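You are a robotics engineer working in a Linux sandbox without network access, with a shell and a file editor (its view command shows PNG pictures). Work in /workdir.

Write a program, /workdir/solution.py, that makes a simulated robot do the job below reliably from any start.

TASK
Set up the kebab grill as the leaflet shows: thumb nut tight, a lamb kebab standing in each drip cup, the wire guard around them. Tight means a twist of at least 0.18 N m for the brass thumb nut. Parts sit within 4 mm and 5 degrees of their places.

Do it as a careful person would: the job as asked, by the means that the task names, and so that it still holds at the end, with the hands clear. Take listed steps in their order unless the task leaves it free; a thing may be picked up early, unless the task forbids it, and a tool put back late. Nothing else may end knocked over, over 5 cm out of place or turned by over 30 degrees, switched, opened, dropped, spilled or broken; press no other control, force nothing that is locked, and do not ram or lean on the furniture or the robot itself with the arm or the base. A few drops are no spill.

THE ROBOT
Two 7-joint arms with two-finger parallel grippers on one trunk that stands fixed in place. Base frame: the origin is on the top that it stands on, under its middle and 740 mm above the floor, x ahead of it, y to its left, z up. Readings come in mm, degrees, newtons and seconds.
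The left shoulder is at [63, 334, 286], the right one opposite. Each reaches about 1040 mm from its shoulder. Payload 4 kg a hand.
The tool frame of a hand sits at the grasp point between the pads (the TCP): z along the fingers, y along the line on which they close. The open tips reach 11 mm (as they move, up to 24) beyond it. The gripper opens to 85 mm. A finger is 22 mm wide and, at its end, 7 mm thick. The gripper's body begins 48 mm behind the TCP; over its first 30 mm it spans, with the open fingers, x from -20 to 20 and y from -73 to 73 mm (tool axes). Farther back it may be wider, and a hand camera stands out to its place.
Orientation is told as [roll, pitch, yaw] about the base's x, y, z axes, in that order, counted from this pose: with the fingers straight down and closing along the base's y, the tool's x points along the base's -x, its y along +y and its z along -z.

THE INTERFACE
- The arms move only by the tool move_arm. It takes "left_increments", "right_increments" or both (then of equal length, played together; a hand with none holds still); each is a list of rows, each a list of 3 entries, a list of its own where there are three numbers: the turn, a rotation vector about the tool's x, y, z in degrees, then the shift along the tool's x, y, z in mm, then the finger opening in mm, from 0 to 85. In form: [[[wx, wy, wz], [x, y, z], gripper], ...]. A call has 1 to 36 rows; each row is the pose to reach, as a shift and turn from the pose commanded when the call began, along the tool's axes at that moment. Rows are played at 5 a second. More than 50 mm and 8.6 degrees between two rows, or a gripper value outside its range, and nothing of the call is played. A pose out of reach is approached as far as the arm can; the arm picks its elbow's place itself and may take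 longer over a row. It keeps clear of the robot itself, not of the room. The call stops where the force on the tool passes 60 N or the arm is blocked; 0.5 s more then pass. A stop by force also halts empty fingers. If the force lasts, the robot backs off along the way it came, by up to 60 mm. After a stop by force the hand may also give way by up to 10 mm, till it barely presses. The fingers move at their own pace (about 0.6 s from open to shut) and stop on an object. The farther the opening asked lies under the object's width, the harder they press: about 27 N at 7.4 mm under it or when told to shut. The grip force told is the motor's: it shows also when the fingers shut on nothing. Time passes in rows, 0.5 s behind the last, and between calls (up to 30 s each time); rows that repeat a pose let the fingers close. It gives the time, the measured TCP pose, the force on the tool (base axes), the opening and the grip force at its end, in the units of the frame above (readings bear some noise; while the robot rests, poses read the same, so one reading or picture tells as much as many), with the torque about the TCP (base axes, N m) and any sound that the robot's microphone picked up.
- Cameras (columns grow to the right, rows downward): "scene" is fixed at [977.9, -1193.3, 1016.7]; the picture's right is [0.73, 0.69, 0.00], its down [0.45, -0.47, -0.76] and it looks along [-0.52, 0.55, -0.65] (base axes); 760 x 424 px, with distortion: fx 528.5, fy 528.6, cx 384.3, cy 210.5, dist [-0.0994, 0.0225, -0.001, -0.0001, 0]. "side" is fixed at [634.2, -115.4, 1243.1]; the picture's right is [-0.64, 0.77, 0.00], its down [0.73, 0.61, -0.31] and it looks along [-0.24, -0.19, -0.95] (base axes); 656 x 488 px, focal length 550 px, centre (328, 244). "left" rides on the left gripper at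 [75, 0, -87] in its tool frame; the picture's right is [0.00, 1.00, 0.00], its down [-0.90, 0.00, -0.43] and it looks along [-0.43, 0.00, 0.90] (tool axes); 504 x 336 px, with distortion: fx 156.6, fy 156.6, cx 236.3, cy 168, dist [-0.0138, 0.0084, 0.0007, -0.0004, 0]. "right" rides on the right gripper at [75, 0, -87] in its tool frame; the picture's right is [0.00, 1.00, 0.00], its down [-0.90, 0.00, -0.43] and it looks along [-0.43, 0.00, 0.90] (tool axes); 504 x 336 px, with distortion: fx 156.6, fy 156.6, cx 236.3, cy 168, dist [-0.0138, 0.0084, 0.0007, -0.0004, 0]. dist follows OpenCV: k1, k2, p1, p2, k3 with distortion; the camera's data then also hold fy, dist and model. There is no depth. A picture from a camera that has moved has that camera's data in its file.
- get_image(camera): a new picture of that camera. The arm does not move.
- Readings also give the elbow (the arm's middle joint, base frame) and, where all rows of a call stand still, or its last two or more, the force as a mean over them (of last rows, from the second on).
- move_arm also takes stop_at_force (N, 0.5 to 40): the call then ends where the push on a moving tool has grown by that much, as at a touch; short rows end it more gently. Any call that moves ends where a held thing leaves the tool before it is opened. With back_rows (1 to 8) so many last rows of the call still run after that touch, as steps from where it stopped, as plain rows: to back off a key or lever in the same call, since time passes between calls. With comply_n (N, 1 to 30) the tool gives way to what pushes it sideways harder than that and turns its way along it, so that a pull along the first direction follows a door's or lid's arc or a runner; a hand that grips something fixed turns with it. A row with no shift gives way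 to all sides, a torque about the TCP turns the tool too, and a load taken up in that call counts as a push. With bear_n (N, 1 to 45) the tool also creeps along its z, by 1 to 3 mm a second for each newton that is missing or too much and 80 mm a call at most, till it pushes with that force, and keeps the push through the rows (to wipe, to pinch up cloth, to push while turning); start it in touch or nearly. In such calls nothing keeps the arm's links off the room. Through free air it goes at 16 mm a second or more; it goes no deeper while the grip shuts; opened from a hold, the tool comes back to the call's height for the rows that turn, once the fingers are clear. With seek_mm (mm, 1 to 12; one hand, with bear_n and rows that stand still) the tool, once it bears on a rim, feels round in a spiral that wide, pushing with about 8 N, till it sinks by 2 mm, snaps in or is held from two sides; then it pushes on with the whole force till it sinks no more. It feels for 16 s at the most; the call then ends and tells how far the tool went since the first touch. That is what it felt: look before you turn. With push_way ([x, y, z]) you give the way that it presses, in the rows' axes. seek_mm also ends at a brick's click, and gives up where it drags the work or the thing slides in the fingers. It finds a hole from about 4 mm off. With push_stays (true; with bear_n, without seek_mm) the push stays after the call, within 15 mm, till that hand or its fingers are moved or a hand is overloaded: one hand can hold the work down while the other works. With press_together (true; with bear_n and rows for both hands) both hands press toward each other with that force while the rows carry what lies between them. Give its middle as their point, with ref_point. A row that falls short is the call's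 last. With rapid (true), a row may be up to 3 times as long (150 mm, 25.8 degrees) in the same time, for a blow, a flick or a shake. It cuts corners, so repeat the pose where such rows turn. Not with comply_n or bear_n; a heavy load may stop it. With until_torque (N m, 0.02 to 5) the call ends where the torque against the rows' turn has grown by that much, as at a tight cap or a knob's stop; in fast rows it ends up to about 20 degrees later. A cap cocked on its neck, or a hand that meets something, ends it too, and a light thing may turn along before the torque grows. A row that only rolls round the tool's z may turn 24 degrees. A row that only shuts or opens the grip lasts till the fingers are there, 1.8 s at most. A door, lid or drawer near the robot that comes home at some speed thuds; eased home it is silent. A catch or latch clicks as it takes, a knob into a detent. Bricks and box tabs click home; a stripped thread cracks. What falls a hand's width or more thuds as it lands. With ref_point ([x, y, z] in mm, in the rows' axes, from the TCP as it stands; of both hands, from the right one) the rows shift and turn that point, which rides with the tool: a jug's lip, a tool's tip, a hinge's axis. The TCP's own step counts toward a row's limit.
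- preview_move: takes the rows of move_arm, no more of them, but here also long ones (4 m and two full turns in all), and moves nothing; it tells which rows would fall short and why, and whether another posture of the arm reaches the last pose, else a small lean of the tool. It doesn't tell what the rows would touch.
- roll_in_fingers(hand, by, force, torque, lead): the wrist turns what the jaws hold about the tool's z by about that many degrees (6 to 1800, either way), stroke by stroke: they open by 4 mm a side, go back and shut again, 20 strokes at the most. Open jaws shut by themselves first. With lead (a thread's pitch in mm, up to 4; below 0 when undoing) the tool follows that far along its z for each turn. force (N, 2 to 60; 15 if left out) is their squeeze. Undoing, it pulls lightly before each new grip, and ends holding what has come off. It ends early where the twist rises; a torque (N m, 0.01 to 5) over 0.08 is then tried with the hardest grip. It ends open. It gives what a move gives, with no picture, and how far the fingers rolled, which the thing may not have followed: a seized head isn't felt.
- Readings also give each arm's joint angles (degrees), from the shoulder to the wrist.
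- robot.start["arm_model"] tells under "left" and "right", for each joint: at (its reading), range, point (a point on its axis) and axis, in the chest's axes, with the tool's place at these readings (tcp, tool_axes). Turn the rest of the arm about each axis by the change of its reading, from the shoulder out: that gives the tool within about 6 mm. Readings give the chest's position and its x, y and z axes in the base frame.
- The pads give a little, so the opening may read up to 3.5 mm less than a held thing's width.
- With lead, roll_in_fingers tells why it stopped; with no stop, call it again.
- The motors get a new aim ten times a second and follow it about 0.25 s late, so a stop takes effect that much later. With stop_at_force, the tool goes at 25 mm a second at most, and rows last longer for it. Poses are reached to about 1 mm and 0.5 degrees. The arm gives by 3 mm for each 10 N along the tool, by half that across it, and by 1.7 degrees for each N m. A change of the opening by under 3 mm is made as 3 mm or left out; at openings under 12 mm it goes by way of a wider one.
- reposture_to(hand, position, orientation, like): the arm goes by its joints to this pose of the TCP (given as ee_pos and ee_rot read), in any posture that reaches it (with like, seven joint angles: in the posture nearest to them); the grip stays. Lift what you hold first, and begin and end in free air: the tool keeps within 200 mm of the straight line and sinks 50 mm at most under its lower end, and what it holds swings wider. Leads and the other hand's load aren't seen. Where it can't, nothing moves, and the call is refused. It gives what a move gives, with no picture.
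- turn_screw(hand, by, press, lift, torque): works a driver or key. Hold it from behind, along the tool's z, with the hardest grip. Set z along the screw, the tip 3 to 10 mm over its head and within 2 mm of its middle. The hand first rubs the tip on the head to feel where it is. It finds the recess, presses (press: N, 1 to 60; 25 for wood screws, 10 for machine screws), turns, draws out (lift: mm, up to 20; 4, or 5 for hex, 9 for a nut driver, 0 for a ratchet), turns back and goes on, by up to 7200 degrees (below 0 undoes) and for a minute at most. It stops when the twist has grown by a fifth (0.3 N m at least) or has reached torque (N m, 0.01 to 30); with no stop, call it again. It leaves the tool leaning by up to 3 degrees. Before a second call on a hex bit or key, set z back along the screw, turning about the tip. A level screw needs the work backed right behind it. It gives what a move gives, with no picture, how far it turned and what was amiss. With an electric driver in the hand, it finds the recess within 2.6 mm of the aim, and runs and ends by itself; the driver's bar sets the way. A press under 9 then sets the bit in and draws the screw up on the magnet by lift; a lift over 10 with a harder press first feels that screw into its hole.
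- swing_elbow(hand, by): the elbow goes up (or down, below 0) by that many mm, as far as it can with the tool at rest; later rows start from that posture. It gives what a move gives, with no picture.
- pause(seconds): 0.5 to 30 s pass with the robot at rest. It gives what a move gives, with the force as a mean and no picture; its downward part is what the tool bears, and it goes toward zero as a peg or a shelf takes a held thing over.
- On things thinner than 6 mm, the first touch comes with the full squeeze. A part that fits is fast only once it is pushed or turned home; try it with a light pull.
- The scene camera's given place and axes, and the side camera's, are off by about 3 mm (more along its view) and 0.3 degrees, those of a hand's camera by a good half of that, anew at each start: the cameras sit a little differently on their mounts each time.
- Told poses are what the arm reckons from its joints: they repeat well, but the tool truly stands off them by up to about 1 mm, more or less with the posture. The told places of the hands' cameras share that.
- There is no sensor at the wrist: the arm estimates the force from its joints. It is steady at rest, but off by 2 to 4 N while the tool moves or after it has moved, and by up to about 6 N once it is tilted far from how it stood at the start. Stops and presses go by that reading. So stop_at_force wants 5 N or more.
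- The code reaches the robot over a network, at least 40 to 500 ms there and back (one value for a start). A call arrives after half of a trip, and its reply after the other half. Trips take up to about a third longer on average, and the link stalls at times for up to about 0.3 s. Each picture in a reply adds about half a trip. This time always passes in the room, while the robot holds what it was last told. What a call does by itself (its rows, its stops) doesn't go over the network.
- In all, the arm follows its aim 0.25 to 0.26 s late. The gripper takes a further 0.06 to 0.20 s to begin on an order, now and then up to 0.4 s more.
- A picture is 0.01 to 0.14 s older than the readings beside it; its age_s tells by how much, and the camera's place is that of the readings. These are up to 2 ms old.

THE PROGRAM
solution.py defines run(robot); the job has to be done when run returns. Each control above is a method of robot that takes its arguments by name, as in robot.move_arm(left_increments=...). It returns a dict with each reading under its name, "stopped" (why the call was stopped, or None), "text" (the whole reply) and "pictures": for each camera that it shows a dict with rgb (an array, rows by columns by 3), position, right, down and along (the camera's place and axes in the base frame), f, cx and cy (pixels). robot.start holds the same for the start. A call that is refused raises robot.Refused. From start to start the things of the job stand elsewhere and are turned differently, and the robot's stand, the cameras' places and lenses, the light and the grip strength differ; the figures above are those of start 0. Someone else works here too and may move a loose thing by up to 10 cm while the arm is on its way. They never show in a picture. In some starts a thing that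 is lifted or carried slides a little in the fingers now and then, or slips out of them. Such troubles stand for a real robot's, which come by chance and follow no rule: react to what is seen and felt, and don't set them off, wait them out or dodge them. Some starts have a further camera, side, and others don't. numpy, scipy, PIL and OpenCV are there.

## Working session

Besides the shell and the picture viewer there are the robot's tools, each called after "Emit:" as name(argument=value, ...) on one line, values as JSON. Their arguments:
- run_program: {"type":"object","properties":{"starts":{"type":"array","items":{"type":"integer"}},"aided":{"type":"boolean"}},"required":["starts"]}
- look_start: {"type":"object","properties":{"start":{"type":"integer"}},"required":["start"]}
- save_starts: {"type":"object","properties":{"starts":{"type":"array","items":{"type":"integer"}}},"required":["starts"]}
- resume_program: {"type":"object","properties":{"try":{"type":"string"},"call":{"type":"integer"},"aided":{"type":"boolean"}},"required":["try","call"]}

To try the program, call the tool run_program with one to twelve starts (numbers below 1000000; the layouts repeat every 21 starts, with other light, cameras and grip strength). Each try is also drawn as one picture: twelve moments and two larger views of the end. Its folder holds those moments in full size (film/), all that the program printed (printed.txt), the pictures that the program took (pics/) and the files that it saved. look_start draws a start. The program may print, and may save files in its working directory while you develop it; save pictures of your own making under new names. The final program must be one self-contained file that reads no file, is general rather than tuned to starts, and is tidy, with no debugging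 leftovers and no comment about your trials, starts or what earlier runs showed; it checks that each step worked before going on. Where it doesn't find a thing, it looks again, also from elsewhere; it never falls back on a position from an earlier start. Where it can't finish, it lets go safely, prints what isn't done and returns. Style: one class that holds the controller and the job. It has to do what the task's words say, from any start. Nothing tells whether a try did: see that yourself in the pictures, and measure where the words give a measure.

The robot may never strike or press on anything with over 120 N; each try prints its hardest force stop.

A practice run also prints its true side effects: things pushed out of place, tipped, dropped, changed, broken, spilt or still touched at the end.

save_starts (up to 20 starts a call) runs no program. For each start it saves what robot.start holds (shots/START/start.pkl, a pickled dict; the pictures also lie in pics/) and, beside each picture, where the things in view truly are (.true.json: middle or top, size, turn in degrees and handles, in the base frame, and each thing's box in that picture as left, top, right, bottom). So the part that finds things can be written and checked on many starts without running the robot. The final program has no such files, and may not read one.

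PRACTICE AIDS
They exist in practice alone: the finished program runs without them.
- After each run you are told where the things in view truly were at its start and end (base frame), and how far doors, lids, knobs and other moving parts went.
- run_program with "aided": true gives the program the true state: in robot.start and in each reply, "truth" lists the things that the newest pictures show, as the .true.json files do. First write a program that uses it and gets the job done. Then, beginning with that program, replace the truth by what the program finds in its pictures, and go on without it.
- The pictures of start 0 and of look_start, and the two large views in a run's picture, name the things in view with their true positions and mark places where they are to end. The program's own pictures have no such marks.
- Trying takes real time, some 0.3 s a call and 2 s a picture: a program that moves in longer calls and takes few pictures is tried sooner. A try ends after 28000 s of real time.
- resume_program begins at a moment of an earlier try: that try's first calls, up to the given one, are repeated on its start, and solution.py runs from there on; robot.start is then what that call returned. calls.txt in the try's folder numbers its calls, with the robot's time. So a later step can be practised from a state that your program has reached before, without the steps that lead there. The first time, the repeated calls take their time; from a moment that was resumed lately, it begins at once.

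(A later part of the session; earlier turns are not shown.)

```bash
cd /workdir; cat dev/src/5_parts.py
```

```text
    # ---------------------------------------------------------------- finding the round parts

    def edges(self, view, soft=0.):
        """For each pixel the direction of the edge there, as its doubled angle, scaled by its clarity."""
        if not hasattr(view, 'edges'):
            logs = np.log(self.blur(view.rgb, .7) + 15)
            layers = 2.5 * logs - 1.5 * logs.mean(axis=-1, keepdims=True)
            x, y = cv2.Scharr(layers, -1, 1, 0) / 32, cv2.Scharr(layers, -1, 0, 1) / 32
            xx, yy, xy = (x * x).sum(-1), (y * y).sum(-1), (x * y).sum(-1)
            scale = self.in_sight(view) / (1.5 * self.blur(xx + yy, 2.) + .4 * (xx + yy) + .003)
            view.edges = {0.: np.dstack([(yy - xx) * scale, -2 * xy * scale])}
        if soft not in view.edges:
            view.edges[soft] = self.blur(view.edges[0.], soft) * (1 + soft / 2)
        return view.edges[soft]

    def along(self, view, pixels, tangents, soft):
        """How well edges of the picture run through the pixels in the given directions."""
        field, (x, y) = self.sample(self.edges(view, soft), pixels), np.moveaxis(tangents, -1, 0)
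        return (field[..., 0] * (x * x - y * y) + field[..., 1] * 2 * x * y) / (x * x + y * y + 1e-6)

    def match(self, view, kind, poses, soft=0.):
        """How well a part of this kind shows at each of the poses, from 0 to about 1."""
        marks = MARKS[kind]
        local = (np.linalg.inv(view.pose) @ poses).astype(np.float32)
        eye = np.linalg.inv(local)[:, :3, 3]

        def seen(points):
            return self.lens(view, self.apply(local, points.astype(np.float32)))

        total = np.zeros(len(poses))
        for radius, height, weight in marks.rims:
            around = self.flat(np.linspace(0., 360., int(12 + radius), endpoint=False))
            pixels = seen(radius * around + height * UP)
            values = self.along(view, pixels, np.roll(pixels, 1, axis=1) - np.roll(pixels, -1, axis=1), soft)
            if weight < 0:
                values *= 2 * (eye @ around.T > radius)
            total += abs(weight) * values.mean(axis=1)
        if marks.hole:
            height, inner, outer, weight = marks.hole
            around = self.flat(np.arange(0., 360., 45.))
            hole, wall = (self.sample(self.hue(view, 'light'), seen(radius * around + height * UP)) for radius in (inner, outer))
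            shown = self.sample(self.in_sight(view), seen(outer * around + height * UP)).min(axis=1)
            total += weight * shown * np.tanh((wall - hole) / .3).mean(axis=1)
        if marks.sides:
            radius, low, high, weight = marks.sides
            graze = np.degrees(np.arccos(np.minimum(radius / np.hypot(eye[:, 0], eye[:, 1]), 1.)))
            for side in (-1, 1):
                pixels = seen(radius * self.flat(self.bearing(eye) + side * graze)[:, None]
                              + np.linspace(low, high, 16)[:, None] * UP)
                total += weight / 2 * self.along(view, pixels, np.gradient(pixels, axis=1), soft).mean(axis=1) * (graze > 0)
        return total

    def nudged(self, pose, pivot, changes):
        """The pose shifted by changes[:3] and turned by changes[3:] about the point `pivot` up its axis."""
        centre = pose[:3, 3] + pivot * pose[:3, 2]
        axes = self.turn(changes[..., 3:]) @ pose[:3, :3]
        return self.frame(centre + changes[..., :3] - pivot * axes[..., 2], axes)

    @staticmethod
    def part(kind, pose, score):
        return Item(kind=kind, pose=pose, score=score, placed=False, fallen=False, seat=None)

    @staticmethod
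    def stands(kind, pose):
        return pose[2, 2] > (.99 if kind == 'kebab' else .7)

    def measure(self, kind, pose):
        """The way of matching that suits a part at this pose."""
        if kind in ('tube', 'guard') or self.stands(kind, pose):
            return self.match
        return self.stripes if kind == 'kebab' else self.outline

    def fit(self, views, kind, pose, freedoms, soft=0., rounds=12, count=100, measure=None):
        """The best match near `pose`; the rows of `freedoms` are the likely shifts and turns."""
        freedoms, measure = np.array(freedoms, float), measure or self.measure(kind, pose)
        pivot = MARKS[kind].rims[0][1] if measure == self.match else SHAPES[kind][-1][2] / 2

        def score(trials):
            poses = self.nudged(pose, pivot, trials @ freedoms)
            return sum(measure(view, kind, poses, soft) for view in views) / len(views) - .004 * (trials ** 2).sum(axis=1)

        best, top = self.climb(score, np.zeros(len(freedoms)), np.ones(len(freedoms)), rounds, count)
        return self.nudged(pose, pivot, best @ freedoms), top

    def refit(self, views, kind, pose, shift=3., lean=16., measure=None):
        """Fit a loose part, first roughly and then finely. Returns its pose and how well it shows."""
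        freedoms = np.zeros((5, 6))
        freedoms[:3, :3], freedoms[3:, 3:] = shift * np.eye(3), lean * pose[:3, :2].T
        pose, _ = self.fit(views, kind, pose, freedoms, 1.2, 9, 120, measure)
        return self.fit(views, kind, pose, freedoms / 2.5, 0., 9, 80, measure)

    def sights(self, view, points):
        """How much a picture counts for each point: nothing where it's hidden, more where it's near."""
        shown = self.sample(self.in_sight(view), self.project(view, points)) > .9
        return shown * (300 / np.linalg.norm(points - view.pose[:3, 3], axis=-1)) ** 3

    def witnesses(self, views, point, most=4):
        """The pictures that show the surroundings of a point best."""
        points = point + 20 * self.flat(np.arange(0., 360., 90.))
        weights = np.array([self.sights(view, points).min() for view in views])
        return [views[index] for index in np.argsort(-weights)[:most] if weights[index] > 0]

    def mapped(self, views, grid, measure):
        """The mean over the pictures of `measure(view, points)` on a grid of points."""
        total, weight = np.zeros(grid.shape[:-1]), np.full(grid.shape[:-1], .3)
        for view in views:
            share = self.sights(view, grid)
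            shown = share > .1
            if shown.any():
                total[shown] += share[shown] * measure(view, grid[shown])
                weight[shown] += share[shown]
        return (total / weight).astype(np.float32)

    def disc_map(self, views, grid, radius, stuff=None, sign=1.):
        """How much there seems to be a disc at each point, with more of `stuff` in it than around it."""
        around = radius * self.flat(np.linspace(0., 360., int(14 + radius / 6), endpoint=False))

        def measure(view, points):
            middle, rim = self.project(view, points[:, None]), self.project(view, points[:, None] + around)
            value = self.along(view, rim, np.roll(rim, 1, axis=1) - np.roll(rim, -1, axis=1), 1.2).mean(axis=1)
            if stuff is None:
                return value
            inside, outside = (self.sample(self.hue(view, stuff), middle + share * (rim - middle)) for share in (.65, 1.35))
            return .6 * value + .4 * np.clip(sign * (inside - outside) / .15, -1, 1).mean(axis=1)

        return self.mapped(views, grid, measure)

    @staticmethod
    def peaks(scores, grid, least, most):
        scores = scores + np.linspace(0, 1e-6, scores.size).reshape(scores.shape)
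        spots = np.argwhere((scores == ndimage.maximum_filter(scores, 11)) & (scores > least))
        return [grid[tuple(spot)] for spot in sorted(spots, key=lambda spot: -scores[tuple(spot)])[:most]]

    @staticmethod
    def grid(low, high, step=4.):
        """Evenly spaced points on the top."""
        return np.stack(np.meshgrid(np.arange(low[0], high[0], step), np.arange(low[1], high[1], step), [0.]), -1)[:, :, 0]

    def mosaic(self, views, grid, stuff):
        return self.mapped(views, grid, lambda view, points: self.sample(self.hue(view, stuff), self.project(view, points)))

    def slabs(self, image, grid, half, most):
        """The likeliest rectangles that are brighter in the image than their border, as (x, y, yaw)."""
        reach = np.full(2, 4 * (np.hypot(*half) // 4) + 24)
        offsets, yaws, scores = self.grid(-reach, reach + 1), np.arange(0., 180., 7.5), []
        for yaw in yaws:
            beyond = (abs(offsets @ self.spin(yaw))[..., :2] - half).max(axis=-1)
            inside, border = beyond < 0, (beyond > 2) & (beyond < 16)
            scores.append(cv2.filter2D(image, -1, inside / inside.sum() - border / border.sum()))
        return self.peaks(np.max(scores, axis=0), grid + yaws[np.argmax(scores, axis=0), None] * UP, .05, most)

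    def find_board(self, views, grid):
        """The board that some of the parts lie on, or None."""
        image = self.mosaic(views, grid + BOARD_Z * UP, 'pale')
        outward = self.flat(np.arange(0., 360., 90.))[:, None]
        border = (outward + np.linspace(-.95, .95, 24)[:, None] * np.cross(UP, outward)) * [*BOARD_HALF, 0.]

        def score(trials):
            poses = self.frame(trials * [1, 1, 0], self.spin(trials[:, 2]))
            inside, outside = (self.sample(image, (self.apply(poses, points.reshape(-1, 3)) - grid[0, 0])[..., :2] / 4)
                               for points in (border - 3 * outward, border + 3 * outward))
            sides = np.tanh((inside - outside) / .5).reshape(len(trials), 4, -1).mean(axis=2)
            return (sides.mean(axis=1) + sides.min(axis=1)) / 2

        guesses = self.slabs(np.maximum(image, -.15), grid, BOARD_HALF, 4)
        fits = [self.climb(score, guess + [0, 0, turn], [9., 9., 4.], count=240) for guess in guesses for turn in (0, 90)]
        best, top = max(fits, key=lambda fit: fit[1], default=(None, 0.))
        return self.frame(best * [1, 1, 0], self.spin(best[2])) if top > .15 else None

    def roughness(self, views, pose):
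        """How uneven the face of a supposed cap looks."""
        points = np.vstack([radius * self.flat(np.arange(0., 360., 20.)) for radius in (8., 12., 16., 20.)])
        slopes = points + UP
        shades = [self.sample(self.hue(view, 'light'), self.project(view, self.apply(pose, points + 14 * UP))) for view in views]
        return np.median([np.std(shade - slopes @ np.linalg.lstsq(slopes, shade)[0]) for shade in shades])

    def identify(self, views, point, kinds=('cup', 'cap', 'ring')):
        """The part whose widest rim is at about `point`; it may lean on something."""
        views, found = self.witnesses(views, point), []
        for lean in ([0., 0., 0.], *(30 * self.flat(np.arange(0., 360., 90.)))) if views else ():
            for kind in kinds:
                pivot = MARKS[kind].rims[0][1]
                guess = self.nudged(self.frame(point - pivot * UP), pivot, np.r_[0., 0., 0., lean])
                pose, score = self.refit(views, kind, guess, 4., 14.)
                if kind == 'cap':
                    score -= np.clip(3 * (self.roughness(views, pose) - .04), 0, .3)
                found.append(self.part(kind, pose, score))
            found.sort(key=lambda part: -part.score)
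            if found[0].score > .66:
                break
            kinds = [part.kind for part in found[:1]]
        return found[0] if found else None

    def find_small(self, views, grid, known=()):
        """The cups, the cap, the ring and the nut, but for those at the known places."""
        found = []
        discs = np.maximum(*(self.disc_map(views, grid + height * UP, 23.5, 'warmth', -1.) for height in (14., 27.)))
        nuts = self.disc_map(views, grid + 21 * UP, 14.5, 'brass')
        for scores, most, kinds in ((discs, 12, ('cup', 'cap', 'ring')), (nuts, 4, ('nut',))):
            for point in self.peaks(scores, grid + 21 * UP, .45, most):
                if all(np.hypot(*(point - place)[:2]) > 20 for place in known) and np.hypot(*(point - self.grill)[:2]) > 115:
                    found.append(self.identify(views, point, kinds))
        return [part for part in found if part and part.score > .35]

    def find_tube(self, views, grid):
        """The glass tube, standing or lying."""
        apart = np.linalg.norm(grid - self.grill, axis=-1) > 115
        tops = self.peaks(self.disc_map(views, grid + 135 * UP, 22.) * apart, grid + 135 * UP, .25, 3)
        guesses = [self.frame(top - 130 * UP) for top in tops]
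        cool = cv2.morphologyEx(self.mosaic(views, grid + 27 * UP, 'warmth'), cv2.MORPH_BLACKHAT, np.ones((17, 17)))
        for x, y, yaw in self.slabs(np.tanh(cool / .1) * apart, grid, (65., 23.), 4):
            guesses.append(self.frame([x, y, 27.] - 65 * self.flat(yaw), self.turn(self.swing(UP, self.flat(yaw)))))
        found = []
        for guess in guesses:
            seen = self.witnesses(views, guess[:3, 3] + 100 * guess[:3, 2])
            if seen:
                pose, score = self.refit(seen, 'tube', guess, 4., 3.)
                found.append(self.part('tube', pose, score))
        return sorted((part for part in found if part.score > .35), key=lambda part: -part.score)[:1]

    def kebab_score(self, view, poses):
        """How much there seems to be meat under a dark handle at each pose."""
        meat, handle = (self.project(view, self.apply(poses, np.linspace(*span)[:, None] * UP))
                        for span in ((50., 135., 10), (148., 176., 5)))
        return (self.sample(self.hue(view, 'meat'), meat).mean(axis=-1) * self.sample(self.hue(view, 'black'), handle).mean(axis=-1)) ** .5

    def find_kebabs(self, views, grid):
        """The kebabs that stand in their rack."""
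        scores = self.mapped(views, grid + 165 * UP, lambda view, points: self.kebab_score(view, self.frame(points - 165 * UP)))
        fits = [self.fit_handle(views, self.frame(point)) for point in self.peaks(scores, grid + BOARD_Z * UP, .15, SEATS + 2)
                if np.hypot(*(point - self.grill)[:2]) > 115]
        return [self.part('kebab', pose, score) for pose, score in fits if score > .55]

    def fit_handle(self, views, pose):
        """An upright kebab with its handle where the pictures have it, and how well that shows."""
        views = self.witnesses(views, pose[:3, 3] + 170 * UP)

        def score(trials):
            poses = self.shifted(pose, trials * [1, 1, 0])
            total = sum(self.match(view, 'kebab', poses, .7) + self.kebab_score(view, poses) for view in views)
            return total / max(len(views), 1) - .001 * (trials ** 2).sum(axis=1)

        best, top = self.climb(score, np.zeros(3), [4., 4., 0.], 8, 100)
        return self.shifted(pose, best), top

    def fit_rack(self, kebabs):
        """The rack, from the kebabs that stand in its holes."""
        feet = np.array([part.pose[:3, 3] * [1, 1, 0] for part in kebabs])
        known = None if self.rack is None else self.apply(self.rack, HOLES)

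        def score(trials):
            holes = self.apply(self.frame(trials * [1, 1, 0], self.spin(trials[:, 2])), HOLES)
            misfit = np.minimum(np.linalg.norm(holes[:, None] - feet[:, None], axis=-1).min(axis=2), 25.)
            return -(misfit ** 2).sum(axis=1) - (0. if known is None else np.linalg.norm(holes - known, axis=-1).sum(axis=1) / 4)

        best, _ = max((self.climb(score, feet.mean(axis=0) + yaw * UP, [30., 30., 20.], count=320) for yaw in range(0, 360, 60)),
                      key=lambda fit: fit[1])
        return self.frame(best * [1, 1, 0], self.spin(best[2]))

    def fit_guard(self, views, pose, shift=4.):
        """The guard near `pose`, with x toward one of its two black tabs, and how well it shows."""
        pose, score = self.fit(views, 'guard', pose, np.diag([shift, shift, 1., 1., 1., 0.])[:5], 1.)
        poses = pose @ self.frame(axes=self.spin(np.arange(-90., 90.)))
        marks = np.array([(x, y, 145.) for y in (-20., -10., 0., 10., 20.) for x in (-112., -106., 106., 112.)])
        weights = np.repeat([-1.5, 1., 1., 1., -1.5], 4)
        dark = 0.
        for view in views:
            pixels = self.project(view, self.apply(poses, marks))
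            cool = np.clip(1 - 8 * self.sample(self.hue(view, 'warmth'), pixels), 0, 1)
            shown = self.sample(self.in_sight(view), pixels).reshape(-1, 5, 4).min(axis=1)
            dark += (self.sample(self.hue(view, 'black'), pixels) * cool * np.tile(shown, 5)) @ weights
        return poses[ndimage.gaussian_filter1d(dark, 1.5, mode='wrap').argmax()], score

    def find_guard(self, views, grid):
        for point in self.peaks(self.disc_map(views, grid + 148 * UP, GUARD_RADIUS), grid, .3, 1):
            pose, score = self.fit_guard(self.witnesses(views, point + 148 * UP), self.frame(point))
            if score > .35:
                return [self.part('guard', pose, score)]
        return []
```

```bash
cd /workdir; cat dev/src/6_scene.py
```

```text
    # ---------------------------------------------------------------- knowing the scene

    def find_grill(self, views):
        """Spot the base from afar, then find its seats from above."""
        for _ in range(3):
            self.grill = self.spot_grill(views)[0]
            self.area = self.area or (self.grill[0] - 150, self.grill[1] - 560, self.grill[1] + 560)
            above = self.look(self.grill + PLATE_Z * UP, 340., heading=0.)
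            if above:
                self.grill, self.front, shows = self.fit_seats(above, [15., 15., 15.], self.spot_grill(above, self.grill, 160.)[0])
                if shows > 1.4:
                    return
            for hand in HANDS:
                self.rest(hand)
            views = [self.snap(camera) for camera in self.robot.start['pictures']]
            self.area = None
        raise RuntimeError('the base of the grill was not found')

    def check_camera(self, hand):
        """Calibrate a hand's camera over the seats; once more if the base is moved meanwhile."""
        for _ in range(3):
            offset, views = (self.grill - self.shoulder[hand]) * [1, 1, 0], []
            radius, azimuth = np.linalg.norm(offset), self.bearing(offset)
            spot = self.shoulder[hand] * [1, 1, 0] + np.clip(radius, 270, 580) * self.flat(azimuth) + 255 * UP
            for spin in (-120, -40, 40, 120) if radius < 760 else ():
                if self.travel(hand, self.frame(spot, self.facing(azimuth + spin))):
                    views.append(self.snap(hand))
                    if self.track(views[-1:]) > 12:
                        break
            else:
                return self.calibrate(hand, views) if len(views) > 2 else None

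    def survey(self):
        """Look over the top on both sides of the grill and note all loose parts."""
        views = []
        for index, y in enumerate((-490., -330., -170., 170., 330., 490.)[::1 if self.busy == 'right' else -1]):
            for x in (-70., 110.)[::(-1) ** index]:
                views += self.look(self.grill + [x, y, 0.], 350., heading=0.)
        grid = self.grid(self.grill + [-260, -660, 0], self.grill + [270, 660, 0])
        self.board = self.find_board(views, grid)
        tall = self.view_rack(self.find_kebabs(views, grid)) + self.find_guard(views, grid)
        self.note(tall + self.find_small(views, grid, [part.pose[:3, 3] for part in tall]) + self.find_tube(views, grid))
        self.track(self.look(self.grill + PLATE_Z * UP, 340., heading=0.))
        self.unknown = []
        self.hunt(views, grid)

    def look_round(self, point):
        """Pictures from four spots round a point, for tall things hide each other."""
        spots = point * [1, 1, 0] + np.array([[-45, -75, 0], [45, -75, 0], [45, 75, 0], [-45, 75, 0]])
        return [view for spot in spots for view in self.look(spot, 350., heading=0.)]

    def view_rack(self, kebabs):
        """All the kebabs that stand in the rack with the given ones."""
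        if not kebabs:
            return []
        feet = np.array([part.pose[:3, 3] for part in sorted(kebabs, key=lambda part: -part.score)])
        feet = feet[np.linalg.norm(feet - feet[0], axis=1) < 200]
        middle = (feet.min(axis=0) + feet.max(axis=0)) / 2
        views = self.look_round(middle)
        return self.in_rack(self.find_kebabs(views, self.grid(middle - 170, middle + 170)) if views else kebabs)

    def in_rack(self, kebabs):
        """Those of the kebabs that stand in a hole. If many of them don't, it is the rack that is elsewhere."""
        def holes(part):
            return np.linalg.norm(self.apply(self.rack, HOLES) - part.pose[:3, 3] * [1, 1, 0], axis=1).min() < 18

        if len(kebabs) > 1 and (self.rack is None or sum(not holes(part) for part in kebabs) > 1):
            self.rack = self.fit_rack(kebabs)
        return [part for part in kebabs if self.rack is None or holes(part)]

    def note(self, found):
        """Add parts to the scene, the clearest first, unless enough of their kind or another one is there."""
        for part in sorted(found, key=lambda part: -part.score):
            if self.missing(part.kind) and self.apart(part, self.parts):
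                self.parts.append(part)
                x, y, _ = self.middle(part)
                self.area = (min(self.area[0], x), min(self.area[1], y), max(self.area[2], y))

    def search(self, point):
        """Look round a point: follow the base, strike out what is gone and hunt for what is missing."""
        views, grid = self.look_round(point), self.grid(point - 280, point + 280)
        self.track(views)
        for part in list(self.parts):
            seen = [view for view in self.witnesses(views, self.middle(part)) if self.sights(view, self.middle(part)) > .3]
            if len(seen) > 1 and not self.still_there(part, seen):
                self.forget(part)
        if self.missing('kebab') and views:
            self.note(self.in_rack(self.find_kebabs(views, grid)))
        for kind, find in (('tube', self.find_tube), ('guard', self.find_guard)):
            self.note(find(views, grid) if self.missing(kind) else [])
        self.hunt(views, grid)

    def still_there(self, part, views):
        """Whether pictures from afar show a part where it is taken to be; if not, a close one decides."""
        kind = part.kind
        covered = kind == 'cup' and any(other.kind == 'kebab' and other.seat == part.seat for other in self.parts)
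        if part.placed and (covered or kind not in ('cup', 'kebab')) or self.appears(part, views):
            return True
        if part.placed:
            return self.seated(part)
        close = self.look(self.top(part), 260., slant=20. * (kind == 'kebab'))
        return not close or self.appears(part, close)

    def appears(self, part, views):
        if part.kind == 'kebab' and self.stands('kebab', part.pose):
            return self.fit_handle(views, self.shifted(self.frame(part.pose[:3, 3]), 180 * (part.pose[:3, 2] - UP)))[1] > .5
        pose = self.fit(views, part.kind, part.pose, 2 * np.eye(6)[:2], .7, 6, 48)[0]
        return max(self.shows([view], part.kind, pose) for view in views) > (.5 if part.placed else .33)

    def hunt(self, views, grid):
        """Find the small parts and the kebabs that are missing, whichever way they lie."""
        for kinds in (('kebab',), ('cup', 'cap', 'ring'), ('nut',)):
            spots = self.suspects(kinds[0], views, grid) if views and any(map(self.missing, kinds)) else []
            guesses = [self.guess(kinds, self.witnesses(views, spot, 3), spot, 2) for spot in spots if self.witnesses(views, spot)]
            guesses = [part for part in guesses if part.score > .2 and self.apart(part, self.parts)]
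            found, centre = [], grid.mean(axis=(0, 1))
            for rough in sorted(guesses, key=lambda part: np.linalg.norm(self.middle(part) - centre) / 1500 - part.score)[:4]:
                if any(map(self.missing, kinds)) and self.apart(rough, found):
                    found.append(self.inspect(kinds, rough))
                    self.note([part for part in found[-1:] if part.score > .5])
            self.note([part for part in found if part.score > .33])

    def guess(self, kinds, views, point, keep):
        fits = [self.part(kind, *self.fit_anyhow(views, kind, point, keep)) for kind in kinds if self.missing(kind)]
        return max(fits, key=lambda part: part.score)

    def inspect(self, kinds, rough):
        """A roughly known part as it shows from three sides."""
        point = self.middle(rough)
        self.parts.append(rough)
        try:
            views = [view for side in (0., 120., 240.)
                     for view in self.look(point, 260. if kinds[0] == 'kebab' else 190., slant=25., side=side)]
        finally:
            self.forget(rough)
        part = self.guess(kinds, views, point, 5) if len(views) > 1 else rough
        part.fallen = True
        return part

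    def apart(self, part, others):
        return all(np.linalg.norm(self.middle(part) - self.middle(other)) > 22 for other in others)

    @staticmethod
    def middle(part):
        return part.pose[:3, 3] + SHAPES[part.kind][-1][2] / 2 * part.pose[:3, 2]

    def top(self, part):
        return self.middle(part) + max(part.pose[2, 2] * SHAPES[part.kind][-1][2] / 2, 10.) * UP

    def wanted(self, kind):
        """How many parts of a kind are still to be placed."""
        return (SEATS if kind in ('cup', 'kebab') else 1) - sum(part.placed and part.kind == kind for part in self.parts)

    def loose(self, kind):
        return sorted((part for part in self.parts if part.kind == kind and not part.placed), key=lambda part: -part.score)

    def beside(self, point):
        """The loose parts close to a point, the nearest first."""
        parts = sorted((part for part in self.parts if not part.placed), key=lambda part: np.linalg.norm(self.middle(part) - point))
        return [part for part in parts if np.linalg.norm(self.middle(part) - point) < 70]

    def missing(self, kind):
        return self.wanted(kind) > len(self.loose(kind))

    def forget(self, part):
        self.parts = [other for other in self.parts if other is not part]
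        self.cups = {seat: cup for seat, cup in self.cups.items() if cup is not part}

    def examine(self, part, views):
        """Fit a part anew in close pictures; they have to show it."""
        kind = part.kind
        if kind != 'tube' and not self.stands(kind, part.pose):
            part.pose = self.fit(views, kind, part.pose, np.diag([1.5, 1.5, 0., 0., 0., 1.5])[[0, 1, 5]], .5)[0]
            shows = self.shows(views, kind, part.pose) > .22
        elif kind == 'kebab':
            part.pose, score = self.fit_handle(views, part.pose)
            shows = score > .45
        else:
            if kind == 'guard':
                part.pose = self.fit_guard(views, part.pose, 3.)[0]
            else:
                part.pose = self.refit(views, kind, part.pose, 3., 2. if kind == 'tube' else 12.)[0]
            if part.pose[2, 2] > .9:
                self.level(part, views)
            shows = min(self.shows([view], kind, part.pose) for view in views) > .3
        if not shows:
            raise RuntimeError(f'the {kind} is not where it was seen')

    def shows(self, views, kind, pose):
        return sum(self.measure(kind, pose)(view, kind, pose[None], .7)[0] for view in views) / len(views)

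    def level(self, part, views):
        """Take a part to stand flat, unless the pictures clearly have it leaning on something."""
        pose = self.nudged(part.pose, MARKS[part.kind].rims[0][1], np.r_[0., 0., 0., self.swing(part.pose[:3, 2], UP)])
        radius = SHAPES[part.kind][0][0]
        floors = {float(self.floor(pose[:3, 3], grow)) for grow in (-radius - 2, radius + 8 * (part.kind == 'cap') + 2)}
        flats = [self.fit(views, part.kind, self.shifted(pose, (floor - pose[2, 3]) * UP), np.eye(6)[:2] * 2, 0., 8, 48)[0]
                 for floor in floors]
        flat = max(flats, key=lambda flat: self.shows(views, part.kind, flat))
        doubt = .3 if part.kind in ('tube', 'guard') else .12 if len(floors) == 1 and not part.fallen else .06
        if self.shows(views, part.kind, flat) > self.shows(views, part.kind, part.pose) - doubt:
            part.pose = flat
```

```bash
cd /workdir; cat dev/src/7_job.py; cat tmp/ed.py tmp/r.py tmp/show.py tmp/mk.py tmp/exp.py tmp/b2.py
```

```text
    # ---------------------------------------------------------------- taking a part

    def holds(self, hand, grip):
        if grip.shut is None:
            return self.now[hand + '_grasp_force'] > 3.
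        return abs(self.now[hand + '_opening'] - grip.width - .5) < 3.5

    def squeeze(self, hand, grip):
        """Shut the fingers on a part; on meat, whose width varies, step by step till they just hold it."""
        for opening in np.arange(30., 16., -3.1) if grip.shut is None else [grip.shut]:
            self.fingers(hand, opening)
            if self.now[hand + '_grasp_force'] > 6:
                break
        return self.holds(hand, grip)

    def check_hold(self, hand):
        if not self.holds(hand, self.load[hand].grip):
            raise RuntimeError(f'the {self.load[hand].kind} slipped out')

    def take(self, plan):
        """Look closely, grip and lift. Returns the plan that was followed, or None if a new one is needed."""
        part, hand, kind = plan.part, plan.hand, plan.part.kind
        planned = part.pose = plan.pick @ np.linalg.inv(plan.grip.local)
        large = kind == 'guard' or kind in ('tube', 'kebab') and part.pose[2, 2] < .7
        views = self.look(self.top(part), 220. if large else 170., (hand,), self.bearing(plan.pick[:3, 0]), 20. * (kind == 'kebab'))
        if views:
            self.examine(part, views)
        if np.abs(self.apply(part.pose - planned, self.part_points(kind))).max() > 4:
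            plan = self.plan(part, plan.grips, [plan.goal], (hand,))
            if plan is None:
                return None
            planned = part.pose = plan.pick @ np.linalg.inv(plan.grip.local)
        self.misses.append(plan.pick)
        self.opening[hand] = self.gap[hand] = plan.grip.gap
        if not self.travel(hand, self.shifted(plan.pick, 65 * UP)):
            raise RuntimeError(f'there is no clear way to the {kind}')
        self.examine(part, views + [self.snap(hand)])
        pick = part.pose @ np.linalg.inv(planned) @ plan.pick
        away = UP - pick[2, 1] * pick[:3, 1]
        near = self.shifted(pick, 28 * away)
        self.move(hand, near, 12., stop_at_force=9)
        self.settle(hand, near)
        self.move(hand, self.shifted(self.aim[hand], -28 * away), 4., stop_at_force=8)
        if np.linalg.norm(self.pose(hand)[:3, 3] - pick[:3, 3]) < 4:
            if self.squeeze(hand, plan.grip):
                self.misses.pop()
                self.lift(hand, part, plan.grip)
                return plan
            self.fingers(hand, plan.grip.gap)
        self.move(hand, self.shifted(self.aim[hand], 65 * away), 20.)
        raise RuntimeError(f'the fingers did not get hold of the {kind}')

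    def lift(self, hand, part, grip):
        """Note how the part sits between the pads, and raise it."""
        tool, racked = self.pose(hand), part.kind == 'kebab' and self.stands('kebab', part.pose)
        hold = np.linalg.inv(tool) @ part.pose
        if part.kind != 'guard':
            axis = hold[:3, 2] * [1, 0, 1] / np.hypot(hold[0, 2], hold[2, 2])
            hold = self.nudged(hold, grip.pivot, np.r_[0., 0., 0., self.swing(hold[:3, 2], axis)])
            hold[1, 3] = 0.
        part.hold, part.grip, part.origin, self.load[hand] = hold, grip, self.aim[hand], part
        self.rise(hand, 75. if racked else 45.)
        self.check_hold(hand)
        if racked:
            self.find_tip(hand, part, tool)

    def find_tip(self, hand, part, tool):
        """A kebab leans in its rack; the hole that it has left tells where its tip is in the grip."""
        view = self.snap(hand)
        offsets = np.stack(np.meshgrid(np.arange(-11., 11.1, .5), np.arange(-11., 11.1, .5), [0.]), -1).reshape(-1, 3)
        spots = part.pose[:3, 3] * [1, 1, 0] + RACK_Z * UP + offsets[np.linalg.norm(offsets, axis=1) < 11]
        around = self.flat(np.arange(0., 360., 45.))
        hole, rim = (self.sample(self.hue(view, 'light'), self.project(view, spots[:, None] + radius * around)) for radius in (.7, 6.))
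        depth = np.quantile(rim, .25, axis=1) - hole.mean(axis=1)
        part.hole = spots[depth.argmax()] if depth.max() > .15 else None
        if part.hole is not None:
            top = part.pose[:3, 3] + 180 * UP
            axis = np.linalg.solve(tool[:3, :3], top - part.hole) * [1, 0, 1]
            part.hold = self.nudged(part.hold, 180., np.r_[0., 0., 0., self.swing(part.hold[:3, 2], axis / np.linalg.norm(axis))])

    # ---------------------------------------------------------------- placing a part

    def plumb(self, tool, hold, foot):
        """The tool pose near `tool` that has the held part upright with its foot at `foot`."""
        axes = (tool @ hold)[:3, :3]
        return self.frame(foot, self.turn(self.swing(axes[:, 2], UP)) @ axes) @ np.linalg.inv(hold)

    def refit_hold(self, part, view):
        """See how the part sits in the fingers now; the picture tells little along its line of sight."""
        if part.kind == 'kebab':
            return self.refit_kebab(part, view) if part.grip.odd else None
        pose, side, none = view.tool @ part.hold, view.tool[:3, 1], np.zeros(3)
        ray = pose[:3, 3] + MARKS[part.kind].rims[0][1] * pose[:3, 2] - view.pose[:3, 3]
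        across = np.cross(side, ray / np.linalg.norm(ray))
        shifts = [np.r_[2.5 * across, none], np.r_[.5 * side, none]]
        turns = shifts + [np.r_[none, 5 * side]]
        if part.kind == 'guard':
            turns = np.diag([2., 2., 2., 2., 2., 1.])
        (shifted, score), (turned, better) = (
            self.fit([view], part.kind, self.fit([view], part.kind, pose, freedoms, 1., 8)[0], np.array(freedoms) / 2, 0., 8)
            for freedoms in (shifts, turns))
        doubt = 0. if part.kind in ('tube', 'guard') else .1
        part.hold = np.linalg.inv(view.tool) @ (turned if better > score + doubt else shifted)

    def refit_kebab(self, part, view):
        """A kebab that was picked up lying may have swung about the pads."""
        pose, side = view.tool @ part.hold, view.tool[:3, 1]

        def swung(trials):
            return self.nudged(pose, part.grip.pivot, np.c_[trials[:, :1] * pose[:3, 2], trials[:, 1:] * side])

        best, _ = self.climb(lambda trials: self.stripes(view, 'kebab', swung(trials), .5) - .004 * ((trials / [1.5, 4.]) ** 2).sum(axis=1),
                             np.zeros(2), [1.5, 4.])
        part.hold = np.linalg.inv(view.tool) @ swung(best[None])[0]

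    def height(self, hand, goal):
        """How far the foot of the held part is over its place."""
        return (self.pose(hand) @ self.load[hand].hold)[2, 3] - goal.pose[2, 3]

    def lower(self, hand, goal, height, step):
        """Let the held part down to `height` over its place, or till it bears. Returns whether it does."""
        stopped = self.move(hand, self.shifted(self.aim[hand], (height - self.height(hand, goal)) * UP), step, stop_at_force=7)
        self.check_hold(hand)
        return stopped

    def feel_in(self, hand):
        """Feel round for the hole or the rim under the held part."""
        self.play(hand, np.array([self.aim[hand]] * 3), bear_n=8, seek_mm=4, push_way=(-self.aim[hand][2, :3]).tolist())
        self.aim[hand] = self.pose(hand)

    def touch(self, hand, goal, pose):
        """Bring the held part over the tool pose `pose` and let it down. Returns its height then."""
        over = self.shifted(pose, max(self.height(hand, goal), goal.entry + 7) * UP)
        self.move(hand, self.shifted(self.aim[hand], (over[2, 3] - self.aim[hand][2, 3]) * UP), 10.)
        self.move(hand, over, 10.)
        self.settle(hand, over, 1.)
        if self.height(hand, goal) < goal.entry + 9 or not self.lower(hand, goal, goal.entry + 7, 10.):
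            self.settle(hand, self.shifted(pose, (goal.entry + 7) * UP))
            self.lower(hand, goal, -8., 2.5 if goal.entry > 50 else 1.4)
        return self.height(hand, goal)

    def insert(self, hand, part, goal):
        """Aim the held part by a picture and let it down all the way."""
        for _ in range(3):
            view = self.snap(hand)
            self.refit_hold(part, view)
            if self.track([view]) > 15:
                raise RuntimeError('the grill was moved')
            pose = self.plumb(self.aim[hand], part.hold, self.goal(part.kind, goal.seat).pose[:3, 3])
            depth = PLACES[part.kind].slack
            if part.kind == 'nut':
                depth = self.touch(hand, goal, self.shifted(pose, 4.5 * pose[:3, 1])) - 1.4
            if self.touch(hand, goal, pose) > depth:
                self.feel_in(hand)
                self.lower(hand, goal, -8., 2.5 if goal.entry > 50 else 1.4)
            if self.height(hand, goal) < depth:
                return
            self.move(hand, self.shifted(self.aim[hand], 18 * UP), 10.)
        raise RuntimeError(f'the {part.kind} does not go into its place')

    def release(self, hand, spread):
        part = self.load[hand]
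        part.pose = self.pose(hand) @ part.hold
        self.fingers(hand, min(part.grip.width + spread, 85.))
        self.load[hand] = None

    def carry(self, hand, pose):
        if not self.travel(hand, pose):
            raise RuntimeError(f'there is no clear way for the {self.load[hand].kind}')
        self.check_hold(hand)

    def put(self, plan):
        """Bring the held part to its place on the grill, let go and see that it's there."""
        part, hand, goal = plan.part, plan.hand, plan.goal
        self.carry(hand, self.plumb(plan.put, part.hold, goal.pose[:3, 3] + goal.drop * UP))
        self.insert(hand, part, goal)
        self.release(hand, goal.spread)
        tight = part.kind == 'nut' and self.tighten(hand, part)
        self.rise(hand, 50.)
        part.seat = goal.seat
        if not (tight if part.kind == 'nut' else self.seated(part)):
            raise RuntimeError(f'the {part.kind} does not sit as it should')
        part.placed = True
        if part.kind == 'cup':
            self.cups[goal.seat] = part

    def set_down(self, hand, pose, spread):
        """Let the held part down with the tool at `pose`, and let go."""
        self.carry(hand, self.shifted(pose, 45 * UP))
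        self.move(hand, self.shifted(pose, 12 * UP), 8., stop_at_force=7)
        self.move(hand, self.shifted(pose, -2 * UP), 2., stop_at_force=7)
        if self.aim[hand][2, 3] > pose[2, 3] + 15:
            self.feel_in(hand)
        self.release(hand, spread)
        self.rise(hand, 50.)

    def seated(self, part):
        """Whether a look from above, or failing that a second one, shows the part in its place."""
        kind = part.kind
        for side in (None, self.bearing(self.middle(part) - self.grill)):
            top = self.goal(kind, part.seat).pose[:3, 3] + SHAPES[kind][-1][2] * UP
            views = self.look(top, 260. if kind in ('ring', 'cup') else 200., slant=20. * (kind == 'kebab' or side is not None), side=side)
            if not views:
                return side is None
            self.track(views)
            place = self.goal(kind, part.seat).pose
            if kind == 'kebab':
                handle, score = self.fit_handle(views, place)
                pose = self.nudged(place, 0., np.r_[0., 0., 0., self.swing(UP, (handle[:3, 3] - place[:3, 3]) / 180 + UP)])
            else:
                pose, score = self.fit(views, kind, place, np.eye(6)[:2] * 1.5, .7, 8, 48)
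            if score > .3 and np.linalg.norm(pose[:3, 3] - place[:3, 3]) < 4.5:
                part.pose = pose
                return True
        return False

    def tighten(self, hand, nut):
        """Run the nut down its stud and turn the wrist back. Returns whether it took the twist twice in a row."""
        self.fingers(hand, GRIPS['nut'].gap)
        poses = self.alike('nut', self.frame(nut.pose[:3, 3])) @ self.grip_frame('nut', 0., 1.)
        pose = poses[np.argmax(poses[:, :3, 1] @ self.aim[hand][:3, 1])]
        self.move(hand, pose, 5.)
        self.settle(hand, pose)
        wrist, stops = self.now[hand + '_joint angles'][6], ''
        while not stops.endswith('xx') and len(stops) < 6:
            self.now = self.robot.roll_in_fingers(hand=hand, by=1080, force=15, torque=NUT_TORQUE, lead=1)
            stops += 'x' if any(word in (self.now['stopped'] or '') for word in ('twist', 'too hard')) else '-'
        self.aim[hand] = self.pose(hand)
        self.opening[hand] = self.gap[hand] = GRIPS['nut'].gap
        self.move(hand, self.shifted(self.aim[hand], 25 * UP), 12.)
        back = np.sign(self.shoulder[hand][1]) * (wrist - self.now[hand + '_joint angles'][6])
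        self.play(hand, self.aim[hand] @ self.frame(axes=self.spin(np.linspace(0., back, int(abs(back) / 8) + 2)[1:])))
        nut.pose[2, 3] = NUT_Z
        return stops.endswith('xx')

    # ---------------------------------------------------------------- the job

    def bring(self, kind):
        """Take a part of this kind to its place, or to a stopover. Till that is done, the part is in doubt,
        and then whatever may have leant on it."""
        self.doubt = self.loose(kind)[0]
        plan = self.choose(kind)
        self.doubt, origin = plan.part, self.middle(plan.part)
        plan = self.take(plan)
        if plan and plan.goal.final:
            self.put(plan)
        elif plan:
            self.set_down(plan.hand, plan.put, plan.goal.spread)
        if not plan:
            self.doubt = None
        elif plan.goal.final or plan.part.pose[2, 2] > .99:
            self.doubt = next((part for part in self.beside(origin) if part.fallen and abs(part.pose[2, 2]) < .98), None)

    def unload(self, hand):
        """After a mishap: put what the hand still holds back where it came from, or note where it was lost."""
        part = self.load[hand]
        if self.holds(hand, part.grip):
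            self.rise(hand, 20.)
            self.set_down(hand, part.origin, part.grip.gap - part.grip.width)
        else:
            self.release(hand, 25.)
            self.rise(hand, 40.)

    def prepare(self):
        """Get the arms ready and learn where everything is, keeping over the tallest part meanwhile."""
        views = [self.view_of(picture, camera) for camera, picture in self.robot.start['pictures'].items()]
        self.unknown = [(0., 0., 3000., -1., 195.)]
        for hand in HANDS:
            self.unwind(hand)
        self.find_grill(views)
        for hand in HANDS[::1 if self.busy == 'left' else -1]:
            self.check_camera(hand)
        self.survey()

    def work(self):
        """Place the parts in the leaflet's order. Whatever goes wrong, find out how things stand and go on."""
        tiles = itertools.cycle([(x, y, 0.) for x in (30., -270.) for y in (-300., 300., 0., -600., 600.)])
        least, idle, troubles = np.inf, 0, []
        while left := [kind for kind in PLACES for _ in range(self.wanted(kind))]:
            if len(left) < least:
                least, idle, troubles = len(left), 0, []
            if len(troubles) > 8 or idle > 30 or idle > 12 and not troubles and not self.loose(left[0]):
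                raise RuntimeError(troubles[-1] if self.loose(left[0]) else f'the {left[0]} was not found')
            idle += 1
            try:
                if self.load[self.busy]:
                    self.unload(self.busy)
                elif self.doubt:
                    point = self.middle(self.doubt)
                    self.forget(self.doubt)
                    self.doubt = None
                    self.search(point)
                elif self.loose(left[0]):
                    self.bring(left[0])
                else:
                    self.search(self.grill + next(tiles))
            except (RuntimeError, self.robot.Refused) as error:
                troubles.append(error)

    def run(self):
        try:
            self.prepare()
            self.work()
        except (RuntimeError, self.robot.Refused) as error:
            print('Not done:', ', '.join(f'{self.wanted(kind)} {kind}' for kind in PLACES if self.wanted(kind)), f'({error})')
        for hand in HANDS:
            with contextlib.suppress(RuntimeError, self.robot.Refused):
                if self.load[hand]:
                    self.move(hand, self.shifted(self.aim[hand], -300 * UP), 5., stop_at_force=7)
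                    self.release(hand, 20.)
                    self.rise(hand, 50.)
                self.rest(hand)


def run(robot):
    KebabGrill(robot).run()
def sub(f,a,b):
    f='/workdir/dev/src/'+f if '/' not in f else f
    s=open(f).read(); assert s.count(a)==1,(f,a,s.count(a)); open(f,'w').write(s.replace(a,b))
def put(f,name,text):
    """replace method `name` (with decorators) by text"""
    import re
    f='/workdir/dev/src/'+f; s=open(f).read()
    m=re.search(r'(    @\w+\n)?    def '+name+r'\(.*?(?=\n\n    (?:def |@|# -)|\n\n\ndef |\n*\Z)',s,re.S); assert m,name
    rest=s[m.end():]
    s=s[:m.start()]+text.strip('\n')+rest if text.strip() else s[:m.start()]+rest.lstrip('\n')
    open(f,'w').write(s if s.endswith('\n') else s+'\n')
import sys,pickle,glob,json,time,copy
sys.path.insert(0,'/workdir/dev')
from grill import *
import grill
np.set_printoptions(precision=1,suppress=True,linewidth=220)
KIND={'ceramic ring':'ring','glass tube':'tube','tube cap':'cap','drip cup':'cup','lamb kebab':'kebab'}
def rundir(r): return glob.glob(f'/workdir/runs/{r}*')[0] if not r.startswith('/') else r
def path(r,n): return glob.glob(f'{rundir(r)}/{n:03d}_*.pkl')[0]
def load(f):
    """state and view as at that picture"""
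    d=pickle.load(open(f,'rb')); A=KebabGrill.__new__(KebabGrill); A.__dict__.update(d['state']); A.now=d
    if isinstance(A.board,Item): A.board=A.frame(A.board.middle,A.spin(A.board.yaw))
    A.__dict__.setdefault("rack",None); A.__dict__.setdefault("unknown",[]); A.__dict__.setdefault("misses",[]); A.__dict__.setdefault("doubt",None); A.__dict__.setdefault("tried",[])
    for p in A.parts: vars(p).setdefault('fallen',False); vars(p).setdefault('seat',None)
    c,p=list(d['pictures'].items())[0]; v=A.view_of(p,c); v.truth=d.get('truth'); v.file=f
    return A,v
def L(r,n): return load(path(r,n))
def crop(A,v,c,half=32,sc=4):
    u=A.project(v,np.array(c,float))
    im=cv2.getRectSubPix(np.ascontiguousarray(v.rgb),(2*half+1,2*half+1),tuple(map(float,u)))
    return cv2.resize(im,None,fx=sc,fy=sc,interpolation=cv2.INTER_CUBIC).clip(0,255).astype(np.uint8)
def draw(A,v,kind,pose,half=32,sc=4,marks=True):
    c=pose[:3,3]+pose[:3,2]*SHAPES[kind][-1][2]/2; im=crop(A,v,c,half,sc); u=A.project(v,c); m=MARKS[kind]
    for r,z in [(r,z) for r,z,w in m.rims]*marks:
        px=(A.project(v,A.apply(pose,r*A.flat(np.arange(0,360,20.))+z*UP))-u+half+.5)*sc-.5
        for p in px: cv2.circle(im,tuple(np.round(p).astype(int).tolist()),1,(0,255,0),-1)
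    return im
def sheet(ims,cols,out='/workdir/tmp/a.png',labels=None):
    h=max(i.shape[0] for i in ims); w=max(i.shape[1] for i in ims); W=np.zeros((h*-(-len(ims)//cols),w*cols,3),np.uint8)
    for k,i in enumerate(ims):
        y,x=k//cols*h,k%cols*w; W[y:y+i.shape[0],x:x+i.shape[1]]=i
        if labels: cv2.putText(W,str(labels[k]),(x+3,y+14),0,.45,(255,255,0),1)
    cv2.imwrite(out,W[...,::-1])
def tilt(P): return np.degrees(np.arccos(np.clip(P[2,2],-1,1)))
from r import *
r=sys.argv[1]; ns=[int(a) for a in sys.argv[2:]]
sc=1.5 if len(ns)<=4 else 1
sheet([cv2.resize(L(r,n)[1].rgb.astype(np.uint8),None,fx=sc,fy=sc,interpolation=cv2.INTER_CUBIC) for n in ns],2 if len(ns)<=4 else 3,labels=ns)
"""python tmp/mk.py RUN PICTURE body.py : a solution.py that restores the state of that picture and runs body(A)"""
import sys,glob,pickle,base64,subprocess
sys.path.insert(0,'/workdir/tmp')
subprocess.run(['python','/workdir/dev/build.py'])
f=glob.glob(f'/workdir/runs/{sys.argv[1]}/{int(sys.argv[2]):03d}_*.pkl')[0]
st=pickle.load(open(f,'rb'))['state']
s=open('/workdir/solution.py').read()+'\n'+open(sys.argv[3]).read()+f'''
def run(robot):
    import pickle,base64
    A=KebabGrill(robot); aim=A.aim
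    A.__dict__.update(pickle.loads(base64.b64decode({base64.b64encode(pickle.dumps(st))!r})))
    A.aim=aim
    body(A)
'''
open('/workdir/solution.py','w').write(s)
"""python tmp/exp.py body.py : a solution.py that runs body(A) from the start"""
import sys,subprocess
subprocess.run(['python','/workdir/dev/build.py'])
s=open('/workdir/solution.py').read()+'\n'+open(sys.argv[1]).read()+'''
def run(robot):
    body(KebabGrill(robot))
'''
open('/workdir/solution.py','w').write(s)
def body(A):
    """the whole job, with parts let go on the way as practice"""
    import os
    rng=np.random.default_rng(int(A.now['left_ee_pos'][0]*10)%1000+SEED)
    left=dict(DROPS); K=type(A); play=K.play; state={'n':None}
    lift=K.lift
    def lift2(s,hand,part,grip):
        state['n']=None
        if left.get(part.kind,0)>0 and not part.fallen and rng.random()<left[part.kind]/s.wanted(part.kind)*1.5:
            left[part.kind]-=1; state['n']=int(rng.integers(2,11))
        return lift(s,hand,part,grip)
    def play2(s,hand,poses,**o):
        if state['n'] is None or not s.load[hand]: return play(s,hand,poses,**o)
        n=state['n']
        if len(poses)<n: state['n']-=len(poses); return play(s,hand,poses,**o)
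        state['n']=None; play(s,hand,poses[:n],**o)
        part=s.load[hand]; print('DROP',part.kind,(s.pose(hand)@part.hold)[:3,3].round(),'t',round(s.now['time']))
        s.fingers(hand,part.grip.width+5); s.fingers(hand,part.grip.shut); s.now['stopped']='let go'
        return True
    K.lift=lift2; K.play=play2
    A.run()
SEED=0
DROPS={'cup':2,'kebab':3}
```

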